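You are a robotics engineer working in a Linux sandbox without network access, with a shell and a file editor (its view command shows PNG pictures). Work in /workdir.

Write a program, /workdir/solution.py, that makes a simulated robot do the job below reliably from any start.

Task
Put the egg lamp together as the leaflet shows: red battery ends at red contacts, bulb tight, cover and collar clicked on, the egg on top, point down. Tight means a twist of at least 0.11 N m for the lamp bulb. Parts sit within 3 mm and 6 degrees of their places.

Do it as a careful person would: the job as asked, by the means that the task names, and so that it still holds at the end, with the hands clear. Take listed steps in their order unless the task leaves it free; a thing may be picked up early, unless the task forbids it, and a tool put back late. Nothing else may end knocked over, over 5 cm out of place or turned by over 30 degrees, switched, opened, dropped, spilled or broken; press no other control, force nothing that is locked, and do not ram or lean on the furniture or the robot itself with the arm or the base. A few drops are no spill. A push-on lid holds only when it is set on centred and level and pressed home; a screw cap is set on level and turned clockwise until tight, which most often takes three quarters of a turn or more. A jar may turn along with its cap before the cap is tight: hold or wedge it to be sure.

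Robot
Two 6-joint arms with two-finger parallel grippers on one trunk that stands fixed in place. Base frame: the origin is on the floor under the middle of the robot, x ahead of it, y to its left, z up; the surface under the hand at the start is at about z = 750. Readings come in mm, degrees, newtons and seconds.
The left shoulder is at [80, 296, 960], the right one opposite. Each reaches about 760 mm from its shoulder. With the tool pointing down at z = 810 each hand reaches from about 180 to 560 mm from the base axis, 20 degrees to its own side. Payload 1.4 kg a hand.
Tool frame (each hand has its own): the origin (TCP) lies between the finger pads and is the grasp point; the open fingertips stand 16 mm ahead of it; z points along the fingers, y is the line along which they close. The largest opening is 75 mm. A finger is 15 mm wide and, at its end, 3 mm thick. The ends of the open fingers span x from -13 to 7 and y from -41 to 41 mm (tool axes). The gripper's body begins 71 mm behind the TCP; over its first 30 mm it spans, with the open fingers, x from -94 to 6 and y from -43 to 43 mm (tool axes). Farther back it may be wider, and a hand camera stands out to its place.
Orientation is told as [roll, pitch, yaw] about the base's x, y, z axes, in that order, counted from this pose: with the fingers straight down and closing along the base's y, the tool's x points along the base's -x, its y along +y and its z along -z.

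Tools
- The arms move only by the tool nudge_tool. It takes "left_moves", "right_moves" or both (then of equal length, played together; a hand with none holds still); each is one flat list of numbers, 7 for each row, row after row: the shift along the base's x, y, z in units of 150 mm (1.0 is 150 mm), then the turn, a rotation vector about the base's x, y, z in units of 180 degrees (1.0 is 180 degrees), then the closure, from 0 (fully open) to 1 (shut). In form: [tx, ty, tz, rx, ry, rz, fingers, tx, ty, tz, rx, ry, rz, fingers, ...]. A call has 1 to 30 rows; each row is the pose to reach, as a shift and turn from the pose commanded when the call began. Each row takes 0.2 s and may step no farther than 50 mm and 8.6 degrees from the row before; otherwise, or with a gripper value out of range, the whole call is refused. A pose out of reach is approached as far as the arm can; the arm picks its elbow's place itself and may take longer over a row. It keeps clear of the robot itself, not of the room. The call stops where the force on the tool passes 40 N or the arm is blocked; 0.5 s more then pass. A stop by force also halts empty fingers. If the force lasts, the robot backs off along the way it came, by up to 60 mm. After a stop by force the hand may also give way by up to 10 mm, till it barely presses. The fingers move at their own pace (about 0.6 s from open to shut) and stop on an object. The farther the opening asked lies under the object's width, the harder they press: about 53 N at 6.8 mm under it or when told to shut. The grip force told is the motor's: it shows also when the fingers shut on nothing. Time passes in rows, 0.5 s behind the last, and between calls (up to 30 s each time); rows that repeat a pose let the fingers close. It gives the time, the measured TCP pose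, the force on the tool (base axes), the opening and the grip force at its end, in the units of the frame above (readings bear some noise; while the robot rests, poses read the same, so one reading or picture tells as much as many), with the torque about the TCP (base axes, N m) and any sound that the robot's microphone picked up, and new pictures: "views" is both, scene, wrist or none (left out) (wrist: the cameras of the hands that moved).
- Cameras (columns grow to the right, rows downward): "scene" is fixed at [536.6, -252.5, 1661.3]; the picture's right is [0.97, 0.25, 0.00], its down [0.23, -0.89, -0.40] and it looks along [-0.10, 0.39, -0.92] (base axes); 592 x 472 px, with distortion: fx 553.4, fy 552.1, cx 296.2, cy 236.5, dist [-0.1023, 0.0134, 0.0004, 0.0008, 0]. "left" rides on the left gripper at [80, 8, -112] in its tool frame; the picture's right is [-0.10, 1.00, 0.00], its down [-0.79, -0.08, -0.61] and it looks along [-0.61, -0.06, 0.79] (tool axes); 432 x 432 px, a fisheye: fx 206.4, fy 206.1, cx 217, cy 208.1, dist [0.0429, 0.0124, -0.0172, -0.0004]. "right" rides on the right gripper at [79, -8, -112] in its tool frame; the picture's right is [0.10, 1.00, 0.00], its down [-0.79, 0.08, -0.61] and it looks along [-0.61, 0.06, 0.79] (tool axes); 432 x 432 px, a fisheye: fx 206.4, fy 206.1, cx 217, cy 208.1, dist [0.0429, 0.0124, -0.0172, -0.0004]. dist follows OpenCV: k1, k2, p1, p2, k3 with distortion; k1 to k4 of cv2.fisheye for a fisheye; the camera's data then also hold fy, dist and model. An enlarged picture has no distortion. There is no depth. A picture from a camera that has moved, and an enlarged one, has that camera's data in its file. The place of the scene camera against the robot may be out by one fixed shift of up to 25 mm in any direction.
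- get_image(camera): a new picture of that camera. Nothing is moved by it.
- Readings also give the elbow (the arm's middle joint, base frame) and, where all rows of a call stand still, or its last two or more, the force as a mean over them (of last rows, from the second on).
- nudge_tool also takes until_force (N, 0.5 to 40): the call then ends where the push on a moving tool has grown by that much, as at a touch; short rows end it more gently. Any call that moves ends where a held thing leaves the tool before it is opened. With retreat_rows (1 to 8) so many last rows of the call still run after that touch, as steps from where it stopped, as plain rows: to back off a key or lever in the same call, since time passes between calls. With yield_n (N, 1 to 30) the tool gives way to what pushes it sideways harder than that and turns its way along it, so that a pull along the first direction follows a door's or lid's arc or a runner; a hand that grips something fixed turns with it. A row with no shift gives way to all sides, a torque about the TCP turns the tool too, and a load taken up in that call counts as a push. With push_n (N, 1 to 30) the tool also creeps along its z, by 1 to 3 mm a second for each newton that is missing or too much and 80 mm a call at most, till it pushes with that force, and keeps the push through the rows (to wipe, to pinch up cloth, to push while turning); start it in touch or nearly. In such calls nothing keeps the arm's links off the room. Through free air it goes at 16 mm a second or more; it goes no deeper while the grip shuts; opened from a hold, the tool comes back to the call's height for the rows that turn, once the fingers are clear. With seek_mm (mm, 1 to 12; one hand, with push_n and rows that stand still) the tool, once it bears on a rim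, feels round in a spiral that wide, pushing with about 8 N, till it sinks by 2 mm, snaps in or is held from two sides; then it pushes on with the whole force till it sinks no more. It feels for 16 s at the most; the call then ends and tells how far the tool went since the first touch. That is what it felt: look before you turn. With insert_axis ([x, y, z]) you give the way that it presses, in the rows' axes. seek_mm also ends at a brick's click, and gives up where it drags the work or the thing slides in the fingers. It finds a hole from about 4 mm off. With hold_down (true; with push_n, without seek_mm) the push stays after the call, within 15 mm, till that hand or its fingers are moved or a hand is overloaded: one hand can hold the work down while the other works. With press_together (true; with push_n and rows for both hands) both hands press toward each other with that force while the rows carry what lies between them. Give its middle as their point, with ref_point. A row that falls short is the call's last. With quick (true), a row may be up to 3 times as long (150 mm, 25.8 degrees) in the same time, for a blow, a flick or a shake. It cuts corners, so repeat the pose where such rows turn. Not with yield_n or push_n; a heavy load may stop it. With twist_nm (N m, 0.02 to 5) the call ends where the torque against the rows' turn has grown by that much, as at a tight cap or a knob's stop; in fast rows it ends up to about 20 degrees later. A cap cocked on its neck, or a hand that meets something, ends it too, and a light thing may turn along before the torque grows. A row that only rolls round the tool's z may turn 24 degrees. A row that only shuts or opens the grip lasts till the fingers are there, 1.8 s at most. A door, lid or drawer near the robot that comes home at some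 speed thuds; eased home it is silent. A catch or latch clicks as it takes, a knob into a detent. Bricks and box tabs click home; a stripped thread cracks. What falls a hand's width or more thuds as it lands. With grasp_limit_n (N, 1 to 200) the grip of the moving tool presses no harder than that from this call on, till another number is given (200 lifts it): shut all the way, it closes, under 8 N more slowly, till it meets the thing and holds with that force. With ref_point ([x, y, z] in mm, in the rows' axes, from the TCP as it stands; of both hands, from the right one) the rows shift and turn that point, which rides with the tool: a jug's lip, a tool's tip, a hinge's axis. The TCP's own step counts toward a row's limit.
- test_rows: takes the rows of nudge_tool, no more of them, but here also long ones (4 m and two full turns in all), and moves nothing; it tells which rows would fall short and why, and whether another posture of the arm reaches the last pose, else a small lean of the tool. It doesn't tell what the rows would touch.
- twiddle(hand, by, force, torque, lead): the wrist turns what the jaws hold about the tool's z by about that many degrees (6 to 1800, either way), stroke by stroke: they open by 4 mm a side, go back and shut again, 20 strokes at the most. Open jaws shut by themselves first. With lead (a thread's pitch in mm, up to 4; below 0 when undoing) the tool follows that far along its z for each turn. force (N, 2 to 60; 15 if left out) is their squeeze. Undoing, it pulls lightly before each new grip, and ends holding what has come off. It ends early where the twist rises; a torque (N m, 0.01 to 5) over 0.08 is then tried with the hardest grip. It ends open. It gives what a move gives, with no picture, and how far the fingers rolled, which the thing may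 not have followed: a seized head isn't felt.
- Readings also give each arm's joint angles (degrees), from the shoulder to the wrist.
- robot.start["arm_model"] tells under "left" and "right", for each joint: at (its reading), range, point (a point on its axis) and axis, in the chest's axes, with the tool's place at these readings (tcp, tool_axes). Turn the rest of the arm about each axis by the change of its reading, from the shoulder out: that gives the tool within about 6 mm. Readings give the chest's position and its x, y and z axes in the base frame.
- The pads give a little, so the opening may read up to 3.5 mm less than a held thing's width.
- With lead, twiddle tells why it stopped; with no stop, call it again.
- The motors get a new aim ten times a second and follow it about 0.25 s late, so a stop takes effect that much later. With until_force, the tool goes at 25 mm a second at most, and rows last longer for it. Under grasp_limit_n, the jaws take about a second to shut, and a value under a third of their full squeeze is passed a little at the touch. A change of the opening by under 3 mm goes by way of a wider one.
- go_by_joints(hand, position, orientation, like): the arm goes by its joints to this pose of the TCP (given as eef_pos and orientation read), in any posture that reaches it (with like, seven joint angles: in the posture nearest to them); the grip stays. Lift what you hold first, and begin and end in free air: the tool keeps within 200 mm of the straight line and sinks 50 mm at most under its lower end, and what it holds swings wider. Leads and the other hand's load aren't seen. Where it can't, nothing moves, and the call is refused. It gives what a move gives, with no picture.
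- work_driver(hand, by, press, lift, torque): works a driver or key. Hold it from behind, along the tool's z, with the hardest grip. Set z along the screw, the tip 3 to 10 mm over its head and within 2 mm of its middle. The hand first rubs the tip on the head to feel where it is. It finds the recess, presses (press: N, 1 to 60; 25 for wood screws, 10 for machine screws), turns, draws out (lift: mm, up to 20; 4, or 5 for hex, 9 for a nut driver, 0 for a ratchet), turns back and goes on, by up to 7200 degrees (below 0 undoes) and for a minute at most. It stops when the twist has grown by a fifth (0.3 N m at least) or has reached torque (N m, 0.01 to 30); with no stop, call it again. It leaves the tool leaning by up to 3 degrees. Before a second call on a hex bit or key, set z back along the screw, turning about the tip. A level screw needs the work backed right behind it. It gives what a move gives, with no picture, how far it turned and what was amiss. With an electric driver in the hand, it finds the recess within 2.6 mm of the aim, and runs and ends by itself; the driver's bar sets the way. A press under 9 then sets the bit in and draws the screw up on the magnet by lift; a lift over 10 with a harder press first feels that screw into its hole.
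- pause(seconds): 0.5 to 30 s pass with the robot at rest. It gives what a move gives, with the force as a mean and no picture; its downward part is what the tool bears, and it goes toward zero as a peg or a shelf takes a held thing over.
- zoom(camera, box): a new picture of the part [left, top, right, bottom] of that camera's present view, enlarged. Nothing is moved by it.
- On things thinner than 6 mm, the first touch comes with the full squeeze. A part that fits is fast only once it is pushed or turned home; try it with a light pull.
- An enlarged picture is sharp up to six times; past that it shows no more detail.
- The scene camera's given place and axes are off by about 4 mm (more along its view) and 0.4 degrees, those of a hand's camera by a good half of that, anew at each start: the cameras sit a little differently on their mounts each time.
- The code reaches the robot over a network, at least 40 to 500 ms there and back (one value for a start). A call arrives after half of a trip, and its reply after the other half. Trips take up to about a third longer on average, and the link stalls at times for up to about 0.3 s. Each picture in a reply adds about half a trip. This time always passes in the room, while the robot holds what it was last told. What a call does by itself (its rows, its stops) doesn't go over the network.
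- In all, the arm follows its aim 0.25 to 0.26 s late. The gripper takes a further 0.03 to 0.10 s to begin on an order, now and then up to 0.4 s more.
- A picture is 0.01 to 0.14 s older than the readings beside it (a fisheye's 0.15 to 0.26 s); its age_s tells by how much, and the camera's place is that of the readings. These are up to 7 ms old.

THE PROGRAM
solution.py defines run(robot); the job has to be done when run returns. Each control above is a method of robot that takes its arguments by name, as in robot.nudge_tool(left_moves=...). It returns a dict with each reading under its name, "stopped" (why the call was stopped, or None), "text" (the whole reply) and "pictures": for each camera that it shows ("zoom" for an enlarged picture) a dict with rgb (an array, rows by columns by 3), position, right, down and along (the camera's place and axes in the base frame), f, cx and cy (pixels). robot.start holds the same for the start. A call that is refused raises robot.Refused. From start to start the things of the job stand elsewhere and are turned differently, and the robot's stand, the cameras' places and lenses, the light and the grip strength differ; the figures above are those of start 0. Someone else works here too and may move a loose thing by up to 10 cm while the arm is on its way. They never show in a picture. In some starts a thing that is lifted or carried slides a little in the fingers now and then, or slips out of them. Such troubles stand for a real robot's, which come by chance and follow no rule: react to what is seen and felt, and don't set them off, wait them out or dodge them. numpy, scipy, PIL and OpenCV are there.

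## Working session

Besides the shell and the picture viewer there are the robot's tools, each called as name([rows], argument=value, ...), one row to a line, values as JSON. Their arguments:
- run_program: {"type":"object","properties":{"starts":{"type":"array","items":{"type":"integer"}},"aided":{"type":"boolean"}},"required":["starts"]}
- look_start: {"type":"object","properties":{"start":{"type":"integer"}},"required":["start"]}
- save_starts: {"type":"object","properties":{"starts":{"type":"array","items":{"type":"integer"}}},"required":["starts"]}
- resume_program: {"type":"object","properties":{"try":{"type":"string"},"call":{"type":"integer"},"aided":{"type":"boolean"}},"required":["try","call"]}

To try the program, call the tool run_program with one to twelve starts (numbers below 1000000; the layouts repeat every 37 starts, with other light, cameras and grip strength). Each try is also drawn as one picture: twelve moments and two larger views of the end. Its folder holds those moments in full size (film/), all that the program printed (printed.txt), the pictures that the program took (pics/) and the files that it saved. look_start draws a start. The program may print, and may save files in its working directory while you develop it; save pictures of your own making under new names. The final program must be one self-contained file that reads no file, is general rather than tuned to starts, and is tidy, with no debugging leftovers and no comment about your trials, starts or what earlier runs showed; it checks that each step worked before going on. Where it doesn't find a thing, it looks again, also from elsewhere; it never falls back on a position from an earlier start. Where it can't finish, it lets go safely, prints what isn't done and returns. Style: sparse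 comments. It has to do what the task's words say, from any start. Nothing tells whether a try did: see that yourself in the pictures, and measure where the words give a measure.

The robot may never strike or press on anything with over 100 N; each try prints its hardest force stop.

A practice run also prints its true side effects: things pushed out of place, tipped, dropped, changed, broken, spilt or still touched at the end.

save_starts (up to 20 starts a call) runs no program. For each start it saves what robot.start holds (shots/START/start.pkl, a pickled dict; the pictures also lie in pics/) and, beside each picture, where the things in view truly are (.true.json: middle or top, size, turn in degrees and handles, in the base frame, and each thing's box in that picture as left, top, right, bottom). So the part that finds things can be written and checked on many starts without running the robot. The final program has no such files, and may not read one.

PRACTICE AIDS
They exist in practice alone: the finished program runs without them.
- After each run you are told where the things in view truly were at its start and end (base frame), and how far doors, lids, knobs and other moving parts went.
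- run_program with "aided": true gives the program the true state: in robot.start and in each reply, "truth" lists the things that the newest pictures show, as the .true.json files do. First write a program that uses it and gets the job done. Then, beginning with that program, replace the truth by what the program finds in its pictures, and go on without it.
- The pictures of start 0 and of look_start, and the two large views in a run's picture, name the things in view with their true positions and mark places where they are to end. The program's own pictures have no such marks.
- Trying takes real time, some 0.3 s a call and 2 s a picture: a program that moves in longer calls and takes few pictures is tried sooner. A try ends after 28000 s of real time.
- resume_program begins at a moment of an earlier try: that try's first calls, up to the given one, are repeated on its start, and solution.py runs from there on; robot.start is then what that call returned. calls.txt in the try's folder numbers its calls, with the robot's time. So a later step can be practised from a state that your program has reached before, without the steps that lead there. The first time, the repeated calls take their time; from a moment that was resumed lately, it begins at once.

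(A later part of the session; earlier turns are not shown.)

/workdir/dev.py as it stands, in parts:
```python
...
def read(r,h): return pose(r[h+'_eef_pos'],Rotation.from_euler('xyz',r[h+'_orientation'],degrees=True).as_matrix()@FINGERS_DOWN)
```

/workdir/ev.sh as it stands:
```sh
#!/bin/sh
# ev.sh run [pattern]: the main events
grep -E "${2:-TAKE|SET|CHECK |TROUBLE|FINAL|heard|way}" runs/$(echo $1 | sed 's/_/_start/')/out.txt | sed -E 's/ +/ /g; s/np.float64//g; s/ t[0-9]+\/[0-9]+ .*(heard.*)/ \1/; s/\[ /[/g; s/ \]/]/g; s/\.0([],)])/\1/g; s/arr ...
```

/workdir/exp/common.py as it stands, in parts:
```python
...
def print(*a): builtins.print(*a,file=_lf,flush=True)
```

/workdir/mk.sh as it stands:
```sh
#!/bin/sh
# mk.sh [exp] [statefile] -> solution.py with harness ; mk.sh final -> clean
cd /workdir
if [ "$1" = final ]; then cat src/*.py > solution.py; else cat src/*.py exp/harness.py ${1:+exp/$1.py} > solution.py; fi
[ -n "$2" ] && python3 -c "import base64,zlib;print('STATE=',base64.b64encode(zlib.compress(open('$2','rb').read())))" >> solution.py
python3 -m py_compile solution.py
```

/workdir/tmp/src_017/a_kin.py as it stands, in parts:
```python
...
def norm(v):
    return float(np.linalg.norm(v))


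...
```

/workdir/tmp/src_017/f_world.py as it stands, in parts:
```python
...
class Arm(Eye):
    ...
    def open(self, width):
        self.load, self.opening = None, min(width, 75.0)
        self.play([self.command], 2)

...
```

run_program(starts=[56,75,77,78,80,81,85,87,88,92,93,123], aided=true)

```text
start 56: the program ran to its end; ended at 635 s after 273 calls; force stops 0; side effects: none; picture: runs/018_start56/film.png
truly, at the start (base frame, mm): egg lamp base middle [608.0, -44.0, 774.0], turned 166.0 degrees; battery middle [249.0, 72.0, 774.0], turned -45.0 degrees; battery middle [292.0, 115.0, 774.0], turned -45.0 degrees; lamp chimney middle [523.0, 91.0, 797.0], turned 179.0 degrees; lens middle [381.0, 121.0, 769.0], turned 94.0 degrees; white duck egg middle [371.0, -89.0, 789.0], turned 42.0 degrees; battery cover middle [328.0, 232.0, 783.0], turned -99.0 degrees; lamp bulb middle [330.0, 31.0, 784.0], turned -123.0 degrees; rubber collar middle [442.0, 39.0, 769.0], turned -45.0 degrees; lamp parts board middle [389.0, 99.0, 765.0], turned -45.0 degrees; egg lamp leaflet middle [656.0, 270.0, 883.0], turned -57.0 degrees
truly, at the end (base frame, mm): egg lamp base middle [495.0, -176.0, 774.0], turned 138.0 degrees; lamp chimney middle [464.0, -149.0, 817.0], turned 172.0 degrees; lens middle [464.0, -149.0, 856.0], turned 57.0 degrees; white duck egg middle [464.0, -149.0, 897.0], turned 24.0 degrees; battery cover middle [526.0, -205.0, 804.0], turned 138.0 degrees; rubber collar middle [464.0, -149.0, 868.0], turned -58.0 degrees; partly peeled egg middle [159.0, 807.0, 884.0], turned 32.0 degrees; wide aluminium pot middle [116.0, 804.0, 838.0], turned -45.0 degrees; lamp parts board middle [389.0, 99.0, 765.0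], turned -45.0 degrees; egg lamp leaflet middle [656.0, 270.0, 883.0], turned -57.0 degrees
truly, parts that move: timer dial turns from 0 (shut) to 355 (open) degrees: 0 at the start, 0 to 0 on the way, 0 at the end; kitchen scale tare button slides from 0 (shut) to 2 (open) mm: -0 at the start, -0 to -0 on the way, -0 at the end

start 75: the program ran to its end; ended at 739 s after 294 calls; force stops 0; side effects: none; picture: runs/018_start75/film.png
truly, at the start (base frame, mm): egg lamp base middle [642.0, -62.0, 774.0], turned -142.0 degrees; battery middle [262.0, 91.0, 774.0], turned -46.0 degrees; battery middle [305.0, 133.0, 774.0], turned -46.0 degrees; lamp chimney middle [471.0, 209.0, 797.0], turned -40.0 degrees; lens middle [390.0, 56.0, 769.0], turned 121.0 degrees; white duck egg middle [352.0, -34.0, 789.0], turned 100.0 degrees; battery cover middle [396.0, 268.0, 784.0], turned -156.0 degrees; lamp bulb middle [326.0, 35.0, 784.0], turned -46.0 degrees; rubber collar middle [502.0, 114.0, 769.0], turned 169.0 degrees; lamp parts board middle [402.0, 115.0, 765.0], turned -46.0 degrees; egg lamp leaflet middle [689.0, 286.0, 883.0], turned -41.0 degrees
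truly, at the end (base frame, mm): egg lamp base middle [492.0, -162.0, 774.0], turned 136.0 degrees; battery middle [507.0, -207.0, 793.0], turned -44.0 degrees; battery middle [536.0, -175.0, 793.0], turned 137.0 degrees; lamp chimney middle [461.0, -133.0, 817.0], turned -81.0 degrees; lens middle [461.0, -133.0, 856.0], turned 99.0 degrees; white duck egg middle [461.0, -133.0, 897.0], turned 77.0 degrees; battery cover middle [522.0, -191.0, 804.0], turned 137.0 degrees; lamp bulb middle [461.0, -134.0, 808.0], turned 106.0 degrees; rubber collar middle [461.0, -133.0, 868.0], turned 147.0 degrees; partly peeled egg middle [159.0, 807.0, 884.0], turned 32.0 degrees; wide aluminium pot middle [116.0, 804.0, 838.0], turned -45.0 degrees; lamp parts board middle [402.0, 115.0, 765.0], turned -46.0 degrees
truly, parts that move: timer dial turns from 0 (shut) to 355 (open) degrees: 0 at the start, 0 to 0 on the way, 0 at the end; kitchen scale tare button slides from 0 (shut) to 2 (open) mm: -0 at the start, -0 to -0 on the way, -0 at the end

start 77: the program ran to its end; ended at 883 s after 332 calls; force stops 0; side effects: none; picture: runs/018_start77/film.png
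truly, at the start (base frame, mm): egg lamp base middle [658.0, -38.0, 774.0], turned -144.0 degrees; battery middle [282.0, 160.0, 774.0], turned -58.0 degrees; battery middle [333.0, 191.0, 774.0], turned -58.0 degrees; lamp chimney middle [553.0, 168.0, 797.0], turned 127.0 degrees; lens middle [392.0, 135.0, 769.0], turned -22.0 degrees; white duck egg middle [387.0, -72.0, 772.0], turned 67.0 degrees; battery cover middle [400.0, 258.0, 784.0], turned -81.0 degrees; lamp bulb middle [289.0, 87.0, 784.0], turned 103.0 degrees; rubber collar middle [462.0, 83.0, 769.0], turned -58.0 degrees; lamp parts board middle [424.0, 154.0, 765.0], turned -58.0 degrees
truly, at the end (base frame, mm): egg lamp base middle [494.0, -106.0, 774.0], turned 136.0 degrees; battery middle [540.0, -119.0, 793.0], turned 135.0 degrees; battery middle [510.0, -151.0, 793.0], turned -44.0 degrees; lamp chimney middle [463.0, -77.0, 817.0], turned 102.0 degrees; lens middle [463.0, -76.0, 856.0], turned -57.0 degrees; white duck egg middle [463.0, -77.0, 897.0], turned -164.0 degrees; battery cover middle [524.0, -135.0, 804.0], turned -44.0 degrees; lamp bulb middle [464.0, -76.0, 808.0], turned -109.0 degrees; rubber collar middle [463.0, -77.0, 868.0], turned -94.0 degrees; lamp parts board middle [424.0, 154.0, 765.0], turned -58.0 degrees; wide aluminium pot middle [151.0, 840.0, 838.0], turned -45.0 degrees; speckled boiled egg middle [254.0, 885.0, 860.0], turned 127.0 degrees
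truly, parts that move: timer dial turns from 0 (shut) to 355 (open) degrees: 0 at the start, 0 to 0 on the way, 0 at the end; kitchen scale tare button slides from 0 (shut) to 2 (open) mm: -0 at the start, -0 to -0 on the way, -0 at the end

start 78: the program ran to its end; ended at 676 s after 302 calls; force stops 0; side effects: none; picture: runs/018_start78/film.png
truly, at the start (base frame, mm): egg lamp base middle [642.0, -97.0, 774.0], turned 29.0 degrees; battery middle [283.0, 84.0, 774.0], turned -44.0 degrees; battery middle [325.0, 128.0, 774.0], turned -44.0 degrees; lamp chimney middle [508.0, 136.0, 797.0], turned 54.0 degrees; lens middle [471.0, 223.0, 769.0], turned -74.0 degrees; white duck egg middle [390.0, -56.0, 789.0], turned 32.0 degrees; battery cover middle [387.0, 289.0, 782.0], turned 15.0 degrees; lamp bulb middle [317.0, 18.0, 784.0], turned -152.0 degrees; rubber collar middle [495.0, 25.0, 769.0], turned -69.0 degrees; boiled egg middle [256.0, 663.0, 841.0], turned -8.0 degrees; boiled egg middle [200.0, 689.0, 851.0], turned -171.0 degrees; boiled egg middle [155.0, 692.0, 860.0], turned -56.0 degrees; boiled egg middle [293.0, 688.0, 842.0], turned -144.0 degrees; boiled egg middle [255.0, 706.0, 847.0], turned 60.0 degrees; boiled egg middle [181.0, 728.0, 857.0], turned -151.0 degrees; boiled egg middle [225.0, 738.0, 857.0], turned 115.0 degrees
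truly, at the end (base frame, mm): egg lamp base middle [497.0, -156.0, 774.0], turned 118.0 degrees; battery middle [498.0, -204.0, 793.0], turned -62.0 degrees; battery middle [536.0, -181.0, 793.0], turned 119.0 degrees; lamp chimney middle [478.0, -119.0, 817.0], turned 23.0 degrees; lens middle [477.0, -119.0, 856.0], turned -128.0 degrees; white duck egg middle [477.0, -119.0, 897.0], turned -4.0 degrees; battery cover middle [517.0, -193.0, 804.0], turned -62.0 degrees; lamp bulb middle [478.0, -119.0, 808.0], turned 7.0 degrees; rubber collar middle [478.0, -119.0, 868.0], turned -89.0 degrees; wide aluminium pot middle [186.0, 805.0, 838.0], turned -45.0 degrees; lamp parts board middle [422.0, 114.0, 765.0], turned -44.0 degrees
truly, parts that move: kitchen scale tare button slides from 0 (shut) to 2 (open) mm: -0 at the start, -0 to -0 on the way, -0 at the end; timer dial turns from 0 (shut) to 355 (open) degrees: 0 at the start, 0 to 0 on the way, 0 at the end

start 80: the program ran to its end; ended at 683 s after 303 calls; force stops 0; side effects: none; picture: runs/018_start80/film.png
truly, at the start (base frame, mm): egg lamp base middle [634.0, -53.0, 774.0], turned 34.0 degrees; battery middle [269.0, 80.0, 774.0], turned -43.0 degrees; battery middle [310.0, 124.0, 774.0], turned -43.0 degrees; lamp chimney middle [438.0, 120.0, 797.0], turned 76.0 degrees; lens middle [482.0, 211.0, 769.0], turned 100.0 degrees; white duck egg middle [426.0, -43.0, 789.0], turned 87.0 degrees; battery cover middle [340.0, 237.0, 783.0], turned 83.0 degrees; lamp bulb middle [366.0, 34.0, 784.0], turned -23.0 degrees; rubber collar middle [490.0, 45.0, 769.0], turned 73.0 degrees; lamp parts board middle [408.0, 112.0, 765.0], turned -43.0 degrees;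 egg lamp leaflet middle [707.0, 273.0, 883.0], turned -44.0 degrees
truly, at the end (base frame, mm): egg lamp base middle [496.0, -150.0, 774.0], turned 43.0 degrees; battery middle [451.0, -163.0, 793.0], turned -137.0 degrees; battery middle [481.0, -195.0, 793.0], turned 43.0 degrees; lamp chimney middle [528.0, -122.0, 817.0], turned 52.0 degrees; lens middle [528.0, -123.0, 856.0], turned -5.0 degrees; white duck egg middle [528.0, -122.0, 897.0], turned 51.0 degrees; battery cover middle [465.0, -179.0, 804.0], turned 42.0 degrees; lamp bulb middle [527.0, -122.0, 808.0], turned 136.0 degrees; rubber collar middle [528.0, -122.0, 868.0], turned 42.0 degrees; wide aluminium pot middle [115.0, 805.0, 838.0], turned -45.0 degrees; lamp parts board middle [408.0, 112.0, 765.0], turned -43.0 degrees
truly, parts that move: kitchen scale tare button slides from 0 (shut) to 2 (open) mm: -0 at the start, -0 to -0 on the way, -0 at the end; timer dial turns from 0 (shut) to 355 (open) degrees: 0 at the start, 0 to 0 on the way, 0 at the end

start 81: the program ran to its end; ended at 620 s after 278 calls; force stops 0; side effects: none; picture: runs/018_start81/film.png
truly, at the start (base frame, mm): egg lamp base middle [653.0, -72.0, 774.0], turned -102.0 degrees; battery middle [257.0, 42.0, 774.0], turned -47.0 degrees; battery middle [301.0, 83.0, 774.0], turned -47.0 degrees; lamp chimney middle [530.0, 84.0, 797.0], turned -33.0 degrees; lens middle [361.0, 38.0, 769.0], turned 60.0 degrees; white duck egg middle [378.0, -64.0, 790.0], turned -47.0 degrees; battery cover middle [374.0, 251.0, 781.0], turned 20.0 degrees; lamp bulb middle [323.0, -37.0, 784.0], turned -35.0 degrees; rubber collar middle [448.0, 1.0, 769.0], turned -47.0 degrees; lamp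 parts board middle [397.0, 63.0, 765.0], turned -47.0 degrees
truly, at the end (base frame, mm): egg lamp base middle [498.0, -146.0, 774.0], turned -128.0 degrees; battery middle [506.0, -100.0, 793.0], turned -128.0 degrees; battery middle [541.0, -128.0, 793.0], turned 52.0 degrees; lamp chimney middle [472.0, -180.0, 817.0], turned -62.0 degrees; lens middle [472.0, -180.0, 856.0], turned 28.0 degrees; white duck egg middle [472.0, -180.0, 897.0], turned -65.0 degrees; battery cover middle [524.0, -113.0, 804.0], turned 52.0 degrees; lamp bulb middle [472.0, -179.0, 808.0], turned 117.0 degrees; rubber collar middle [472.0, -180.0, 868.0], turned -55.0 degrees; boiled egg middle [120.0, 656.0, 860.0], turned -56.0 degrees; boiled egg middle [190.0, 703.0, 857.0], turned 115.0 degrees; boiled egg middle [146.0, 692.0, 857.0], turned -151.0 degrees; boiled egg middle [236.0, 724.0, 853.0], turned 164.0 degrees; boiled egg middle [105.0, 711.0, 850.0], turned -52.0 degrees; boiled egg middle [189.0, 749.0, 848.0], turned 141.0 degrees; boiled egg middle [264.0, 762.0, 850.0], turned -144.0 degrees
truly, parts that move: timer dial turns from 0 (shut) to 355 (open) degrees: 0 at the start, 0 to 0 on the way, 0 at the end

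start 85: the program ran to its end; ended at 733 s after 317 calls; force stops 0; side effects: none; picture: runs/018_start85/film.png
truly, at the start (base frame, mm): egg lamp base middle [643.0, -142.0, 774.0], turned -108.0 degrees; battery middle [319.0, 24.0, 774.0], turned -42.0 degrees; battery middle [359.0, 69.0, 774.0], turned -42.0 degrees; lamp chimney middle [600.0, 91.0, 797.0], turned -147.0 degrees; lens middle [521.0, 129.0, 769.0], turned 53.0 degrees; white duck egg middle [413.0, -106.0, 789.0], turned 152.0 degrees; battery cover middle [430.0, 177.0, 784.0], turned -63.0 degrees; lamp bulb middle [387.0, -27.0, 784.0], turned -42.0 degrees; rubber collar middle [513.0, 2.0, 769.0], turned -42.0 degrees; lamp parts board middle [457.0, 59.0, 765.0], turned -42.0 degrees
truly, at the end (base frame, mm): egg lamp base middle [521.0, -178.0, 774.0], turned -134.0 degrees; lamp chimney middle [491.0, -209.0, 817.0], turned 168.0 degrees; lens middle [491.0, -209.0, 856.0], turned 19.0 degrees; white duck egg middle [492.0, -209.0, 897.0], turned 124.0 degrees; battery cover middle [550.0, -148.0, 804.0], turned -134.0 degrees; rubber collar middle [491.0, -209.0, 868.0], turned -29.0 degrees; boiled egg middle [155.0, 621.0, 860.0], turned -56.0 degrees; boiled egg middle [181.0, 657.0, 857.0], turned -151.0 degrees; boiled egg middle [140.0, 676.0, 850.0], turned -52.0 degrees; partly peeled egg middle [229.0, 737.0, 884.0], turned 32.0 degrees; boiled egg middle [61.0, 640.0, 848.0], turned 171.0 degrees; wide aluminium pot middle [186.0, 734.0, 838.0], turned -45.0 degrees; speckled boiled egg middle [289.0, 779.0, 860.0], turned 127.0 degrees
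truly, parts that move: kitchen scale tare button slides from 0 (shut) to 2 (open) mm: -0 at the start, -0 to -0 on the way, -0 at the end; timer dial turns from 0 (shut) to 355 (open) degrees: 0 at the start, 0 to 0 on the way, 0 at the end

start 87: the program ran to its end; ended at 889 s after 319 calls; force stops 0; side effects: none; picture: runs/018_start87/film.png
truly, at the start (base frame, mm): egg lamp base middle [598.0, 13.0, 774.0], turned 164.0 degrees; battery middle [290.0, 204.0, 774.0], turned -44.0 degrees; battery middle [331.0, 248.0, 774.0], turned -44.0 degrees; lamp chimney middle [580.0, 253.0, 797.0], turned -1.0 degrees; lens middle [375.0, 378.0, 766.0], turned 166.0 degrees; white duck egg middle [418.0, 107.0, 790.0], turned -44.0 degrees; battery cover middle [472.0, 317.0, 784.0], turned 37.0 degrees; lamp bulb middle [356.0, 151.0, 784.0], turned -44.0 degrees; rubber collar middle [483.0, 176.0, 769.0], turned -44.0 degrees; lamp parts board middle [429.0, 234.0, 765.0], turned -44.0 degrees
truly, at the end (base frame, mm): egg lamp base middle [485.0, -55.0, 774.0], turned 133.0 degrees; battery middle [498.0, -102.0, 793.0], turned -47.0 degrees; battery middle [530.0, -70.0, 793.0], turned 133.0 degrees; lamp chimney middle [457.0, -24.0, 817.0], turned -34.0 degrees; lens middle [456.0, -23.0, 856.0], turned 18.0 degrees; white duck egg middle [457.0, -23.0, 897.0], turned -63.0 degrees; battery cover middle [514.0, -86.0, 804.0], turned -47.0 degrees; lamp bulb middle [457.0, -24.0, 808.0], turned 126.0 degrees; rubber collar middle [457.0, -24.0, 868.0], turned -83.0 degrees; lamp parts board middle [429.0, 234.0, 765.0], turned -43.0 degrees
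truly, parts that move: kitchen scale tare button slides from 0 (shut) to 2 (open) mm: -0 at the start, -0 to -0 on the way, -0 at the end; timer dial turns from 0 (shut) to 355 (open) degrees: 0 at the start, 0 to 0 on the way, 0 at the end

start 88: the program ran to its end; ended at 777 s after 328 calls; force stops 0; side effects: none; picture: runs/018_start88/film.png
truly, at the start (base frame, mm): egg lamp base middle [646.0, -102.0, 774.0], turned -160.0 degrees; battery middle [320.0, 72.0, 774.0], turned -45.0 degrees; battery middle [363.0, 115.0, 774.0], turned -45.0 degrees; lamp chimney middle [554.0, 101.0, 797.0], turned 131.0 degrees; lens middle [283.0, 181.0, 761.0], turned -76.0 degrees; white duck egg middle [550.0, -186.0, 772.0], turned 100.0 degrees; battery cover middle [491.0, 179.0, 784.0], turned -68.0 degrees; lamp bulb middle [367.0, -39.0, 776.0], turned 144.0 degrees; rubber collar middle [472.0, 38.0, 769.0], turned -110.0 degrees; lamp parts board middle [460.0, 99.0, 765.0], turned -45.0 degrees
truly, at the end (base frame, mm): egg lamp base middle [540.0, -163.0, 774.0], turned 144.0 degrees; battery middle [562.0, -206.0, 793.0], turned -36.0 degrees; battery middle [587.0, -169.0, 793.0], turned 144.0 degrees; lamp chimney middle [506.0, -139.0, 817.0], turned 96.0 degrees; lens middle [506.0, -140.0, 856.0], turned -128.0 degrees; white duck egg middle [506.0, -139.0, 897.0], turned -86.0 degrees; battery cover middle [574.0, -188.0, 804.0], turned 144.0 degrees; lamp bulb middle [507.0, -139.0, 808.0], turned -56.0 degrees; rubber collar middle [506.0, -139.0, 868.0], turned -117.0 degrees; boiled egg middle [61.0, 710.0, 848.0], turned 171.0 degrees; partly peeled egg middle [230.0, 807.0, 884.0], turned 32.0 degrees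; boiled egg middle [299.0, 797.0, 850.0], turned -144.0 degrees; boiled egg middle [103.0, 777.0, 850.0], turned 30.0 degrees; boiled egg middle [256.0, 817.0, 848.0], turned 152.0 degrees; wide aluminium pot middle [186.0, 804.0, 838.0], turned -45.0 degrees; speckled boiled egg middle [290.0, 850.0, 860.0], turned 127.0 degrees
truly, parts that move: timer dial turns from 0 (shut) to 355 (open) degrees: 0 at the start, 0 to 0 on the way, 0 at the end; kitchen scale tare button slides from 0 (shut) to 2 (open) mm: -0 at the start, -0 to -0 on the way, -0 at the end

start 92: the program ran to its end; ended at 796 s after 310 calls; force stops 0; side effects: none; picture: runs/018_start92/film.png
truly, at the start (base frame, mm): egg lamp base middle [595.0, -75.0, 774.0], turned -120.0 degrees; battery middle [244.0, 70.0, 774.0], turned -45.0 degrees; battery middle [287.0, 113.0, 774.0], turned -45.0 degrees; lamp chimney middle [515.0, 90.0, 797.0], turned 76.0 degrees; lens middle [437.0, 127.0, 769.0], turned -136.0 degrees; white duck egg middle [425.0, -159.0, 772.0], turned -58.0 degrees; battery cover middle [344.0, 253.0, 782.0], turned 130.0 degrees; lamp bulb middle [363.0, 0.0, 784.0], turned 121.0 degrees; rubber collar middle [457.0, 19.0, 769.0], turned 55.0 degrees; lamp parts board middle [384.0, 97.0, 765.0], turned -45.0 degrees; egg lamp leaflet middle [675.0, 243.0, 883.0], turned -54.0 degrees
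truly, at the end (base frame, mm): egg lamp base middle [489.0, -160.0, 774.0], turned 152.0 degrees; battery middle [515.0, -198.0, 793.0], turned -28.0 degrees; battery middle [535.0, -160.0, 793.0], turned 152.0 degrees; lamp chimney middle [452.0, -141.0, 817.0], turned 63.0 degrees; lens middle [452.0, -141.0, 856.0], turned -151.0 degrees; white duck egg middle [453.0, -141.0, 897.0], turned -88.0 degrees; battery cover middle [526.0, -180.0, 804.0], turned -28.0 degrees; lamp bulb middle [452.0, -140.0, 808.0], turned -84.0 degrees; rubber collar middle [452.0, -141.0, 868.0], turned 39.0 degrees; wide aluminium pot middle [115.0, 805.0, 838.0], turned -45.0 degrees; lamp parts board middle [384.0, 97.0, 765.0], turned -45.0 degrees
truly, parts that move: kitchen scale tare button slides from 0 (shut) to 2 (open) mm: -0 at the start, -0 to -0 on the way, -0 at the end; timer dial turns from 0 (shut) to 355 (open) degrees: 0 at the start, 0 to 0 on the way, 0 at the end

start 93: the program ran to its end; ended at 598 s after 264 calls; force stops 0; side effects: none; picture: runs/018_start93/film.png
truly, at the start (base frame, mm): egg lamp base middle [608.0, -43.0, 774.0], turned 166.0 degrees; battery middle [249.0, 72.0, 774.0], turned -45.0 degrees; battery middle [292.0, 115.0, 774.0], turned -45.0 degrees; lamp chimney middle [523.0, 91.0, 797.0], turned 179.0 degrees; lens middle [381.0, 121.0, 769.0], turned 94.0 degrees; white duck egg middle [371.0, -89.0, 789.0], turned 42.0 degrees; battery cover middle [328.0, 232.0, 783.0], turned -99.0 degrees; lamp bulb middle [329.0, 31.0, 784.0], turned -123.0 degrees; rubber collar middle [442.0, 39.0, 769.0], turned -45.0 degrees; lamp parts board middle [389.0, 99.0, 765.0], turned -45.0 degrees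; egg lamp leaflet middle [655.0, 270.0, 883.0], turned -57.0 degrees
truly, at the end (base frame, mm): egg lamp base middle [502.0, -176.0, 774.0], turned 139.0 degrees; battery middle [520.0, -221.0, 793.0], turned -41.0 degrees; battery middle [549.0, -188.0, 793.0], turned 139.0 degrees; lamp chimney middle [470.0, -150.0, 817.0], turned 162.0 degrees; lens middle [470.0, -150.0, 856.0], turned 60.0 degrees; white duck egg middle [470.0, -150.0, 897.0], turned 26.0 degrees; battery cover middle [534.0, -204.0, 804.0], turned 139.0 degrees; lamp bulb middle [470.0, -149.0, 808.0], turned 29.0 degrees; rubber collar middle [470.0, -150.0, 868.0], turned -57.0 degrees; boiled egg middle [84.0, 692.0, 860.0], turned -56.0 degrees; boiled egg middle [154.0, 738.0, 857.0], turned 115.0 degrees; boiled egg middle [110.0, 728.0, 857.0], turned -151.0 degrees; boiled egg middle [200.0, 759.0, 853.0], turned 164.0 degrees; boiled egg middle [69.0, 746.0, 850.0], turned -52.0 degrees; boiled egg middle [107.0, 770.0, 848.0], turned 10.0 degrees; partly peeled egg middle [158.0, 807.0, 884.0], turned 32.0 degrees
truly, parts that move: timer dial turns from 0 (shut) to 355 (open) degrees: 0 at the start, 0 to 0 on the way, 0 at the end; kitchen scale tare button slides from 0 (shut) to 2 (open) mm: -0 at the start, -0 to -0 on the way, -0 at the end

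start 123: the program ran to its end; ended at 939 s after 373 calls; force stops 0; side effects: none; picture: runs/018_start123/film.png
truly, at the start (base frame, mm): egg lamp base middle [708.0, -8.0, 774.0], turned 35.0 degrees; battery middle [355.0, 108.0, 774.0], turned -45.0 degrees; battery middle [398.0, 150.0, 774.0], turned -45.0 degrees; lamp chimney middle [583.0, 147.0, 797.0], turned -50.0 degrees; lens middle [484.0, 117.0, 769.0], turned -45.0 degrees; white duck egg middle [525.0, 2.0, 789.0], turned -124.0 degrees; battery cover middle [346.0, 309.0, 776.0], turned 124.0 degrees; lamp bulb middle [438.0, 67.0, 784.0], turned -10.0 degrees; rubber collar middle [548.0, 74.0, 769.0], turned -45.0 degrees; lamp parts board middle [495.0, 135.0, 765.0], turned -45.0 degrees
truly, at the end (base frame, mm): egg lamp base middle [553.0, -125.0, 774.0], turned 114.0 degrees; battery middle [590.0, -154.0, 793.0], turned 114.0 degrees; battery middle [551.0, -173.0, 793.0], turned -66.0 degrees; lamp chimney middle [536.0, -88.0, 817.0], turned -94.0 degrees; lens middle [537.0, -88.0, 856.0], turned -62.0 degrees; white duck egg middle [536.0, -88.0, 897.0], turned -135.0 degrees; battery cover middle [570.0, -164.0, 804.0], turned 114.0 degrees; lamp bulb middle [536.0, -87.0, 808.0], turned 153.0 degrees; rubber collar middle [536.0, -88.0, 868.0], turned -88.0 degrees; partly peeled egg middle [265.0, 843.0, 884.0], turned 32.0 degrees; wide aluminium pot middle [222.0, 840.0, 838.0], turned -45.0 degrees; speckled boiled egg middle [325.0, 885.0, 860.0], turned 127.0 degrees
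truly, parts that move: kitchen scale tare button slides from 0 (shut) to 2 (open) mm: -0 at the start, -0 to -0 on the way, -0 at the end; timer dial turns from 0 (shut) to 355 (open) degrees: 0 at the start, 0 to 0 on the way, 0 at the end
```

```bash
cd /workdir; for s in 56 75 77 78 80 81 85 87 88 92 93 123; do echo == $s $(grep -o "heard: [a-z]*" runs/018_start$s/out.txt | cut -c8- | tr '\n' ' '); ./ev.sh 018_$s "TROUBLE|RUB|REFIND" 100; done; cat > fin.py <<'EOF'
import sys,re,glob,numpy as np
H=dict(cover=(-42,0,54),bulb=(42,0,57.5),chimney=(42,0,67),lens=(42,0,106),collar=(42,0,118),egg=(42,0,147))
for d in sorted(glob.glob(f'runs/{sys.argv[1]}_*')):
    o=[]
    for n,v in re.findall(r'FINAL (\w+) (.*)',open(d+'/out.txt').read())[:]:
        v=eval(v) if v else []
        if n=='battery':
            if any(x.startswith('bat') for x in o):continue
            o+=['bat %.1f/%d'%(np.linalg.norm(np.subtract(p,(-42,22*np.sign(p[1]),43))),y*np.sign(p[1])**2) +('+' if p[1]>0 else '-') for p,t,y in v]
        else:o+=['%s %.1f/%d'%(n[:3],np.linalg.norm(np.subtract(p,H[n])),t) for p,t,y in v]
    print(d[5:],*o)
EOF
./py fin.py 018; ./py fin.py 017
```

```text
== 56 snap snap
 102 REFIND chimney [0.84, 0.82, 0.71] d[1.4 1.3 -0.1 0. -0. 0.3] |err [72.9 -56.4 -0.9] tilt 1.3 tr
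== 75 snap snap
== 77 snap snap
 303 RUB collar 4 True 1
== 78 snap snap
== 80 snap snap
 277 RUB collar 4 True 2
== 81 snap snap
== 85 snap snap
 225 TROUBLE stopped in row 7 (left hand): the held thing left the tool; the commanded pose is now t
 231 REFIND lens nofit |err [0.3 -1.4 31.5] tilt 0.1 true [522, 129, 783] t0 y53.0
== 87 snap snap
 263 RUB lens 4 True 6
 265 RUB lens 6 True 1
 289 RUB collar 4 True 4
== 88 snap snap
 88 TROUBLE stopped in row 9 (right hand): the held thing left the tool; the commanded pose is now t
 93 REFIND battery nofit |err [8.3 -2. 47.9] tilt 89.7 true [360, 114, 803] t12 y-45.0
== 92 snap snap
== 93 snap snap
== 123 snap snap
018_start123 col 1.4/0 bat 0.5/0- bat 1.2/-180+ len 1.7/0 cov 0.6/0 chi 1.4/0 egg 1.4/1 bul 0.6/0
018_start56 col 1.1/0 bat 1.6/-180+ bat 0.2/0- len 1.1/0 cov 0.9/0 chi 1.1/0 egg 1.1/0 bul 0.5/0
018_start75 col 0.8/0 bat 0.0/-180+ bat 1.5/1- len 0.8/0 cov 0.3/0 chi 0.8/0 egg 0.8/0 bul 1.5/0
018_start77 col 0.8/0 bat 0.6/-1- bat 1.1/-180+ len 1.1/0 cov 0.3/0 chi 0.8/0 egg 0.8/1 bul 0.9/0
018_start78 col 0.7/0 bat 0.9/-180+ bat 1.7/1- len 0.3/0 cov 0.3/0 chi 0.7/0 egg 0.3/2 bul 0.9/0
018_start80 col 1.4/0 bat 0.8/-180+ bat 0.8/0- len 2.1/0 cov 0.4/0 chi 1.4/0 egg 1.4/0 bul 0.9/0
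018_start81 col 0.9/0 bat 0.8/0- bat 1.5/-180+ len 0.9/0 cov 0.2/0 chi 0.9/0 egg 0.9/0 bul 0.5/0
018_start85 col 1.1/0 bat 2.2/-180+ bat 1.5/0- len 1.1/0 cov 0.3/0 chi 1.1/0 egg 0.8/3 bul 0.9/0
018_start87 col 0.7/0 bat 1.3/-180+ bat 0.8/0- len 1.3/0 cov 0.4/0 chi 0.7/0 egg 1.4/1 bul 0.9/0
018_start88 col 0.7/0 bat 1.1/-180+ bat 0.9/0- len 1.7/0 cov 0.3/0 chi 0.7/0 egg 0.7/3 bul 1.3/0
018_start92 col 0.7/0 bat 1.4/-180+ bat 1.5/0- len 0.7/0 cov 0.3/0 chi 0.7/0 egg 1.3/1 bul 0.6/0
018_start93 col 1.6/0 bat 1.1/-180+ bat 1.3/0- len 1.6/0 cov 0.5/0 chi 1.6/0 egg 1.6/0 bul 0.8/0
017_start39 col 0.9/0 bat 1.6/-180+ bat 0.9/0- len 1.8/0 cov 0.5/0 chi 0.9/0 egg 0.9/0 bul 1.0/0
017_start42 col 1.0/0 bat 0.7/-180+ bat 1.2/0- len 0.8/0 cov 0.8/0 chi 1.0/0 egg 0.8/1 bul 0.6/0
017_start46 col 1.2/0 bat 0.9/-180+ bat 0.7/0- len 1.2/0 cov 0.2/0 chi 1.2/0 egg 1.2/0 bul 0.5/0
017_start47 col 0.3/0 bat 1.4/0- bat 0.8/-179+ len 0.8/0 cov 0.3/0 chi 0.3/0 egg 0.3/1 bul 0.6/0
017_start50 col 0.8/0 bat 1.0/-180+ bat 1.7/0- len 1.8/0 cov 0.2/0 chi 0.8/0 egg 0.8/1 bul 0.5/0
017_start52 col 1.6/0 bat 1.3/0- bat 0.9/-180+ len 1.6/0 cov 0.6/0 chi 1.6/0 egg 1.6/0 bul 1.0/0
017_start53 col 0.3/0 bat 0.8/-180+ bat 1.0/0- len 1.2/0 cov 0.3/0 chi 0.3/0 egg 0.3/1 bul 0.6/0
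017_start54 col 0.9/0 bat 0.3/-180+ bat 1.5/0- len 0.6/0 cov 0.8/0 chi 0.9/0 egg 0.9/1 bul 0.7/0
017_start56 bat 0.7/-180+ bat 2.0/0- cov 0.2/0
017_start74 col 0.5/0 bat 1.2/-1- bat 1.8/-180+ len 1.4/0 cov 0.6/0 chi 0.5/0 egg 0.5/2 bul 0.7/0
017_start82 col 0.8/0 bat 0.5/-180+ bat 1.4/0- len 1.6/0 cov 0.8/0 chi 0.8/0 egg 0.6/2 bul 0.8/0
017_start86 col 0.6/0 bat 1.6/-180+ bat 2.1/0- len 0.6/0 cov 1.2/0 chi 0.6/0 egg 0.6/1 bul 0.6/0
```

```bash
cd /workdir; cp -r src tmp/src_018; ./mk.sh final; wc solution.py; cp solution.py tmp/final_019.py
```

```text
 2044 11394 91668 solution.py
```

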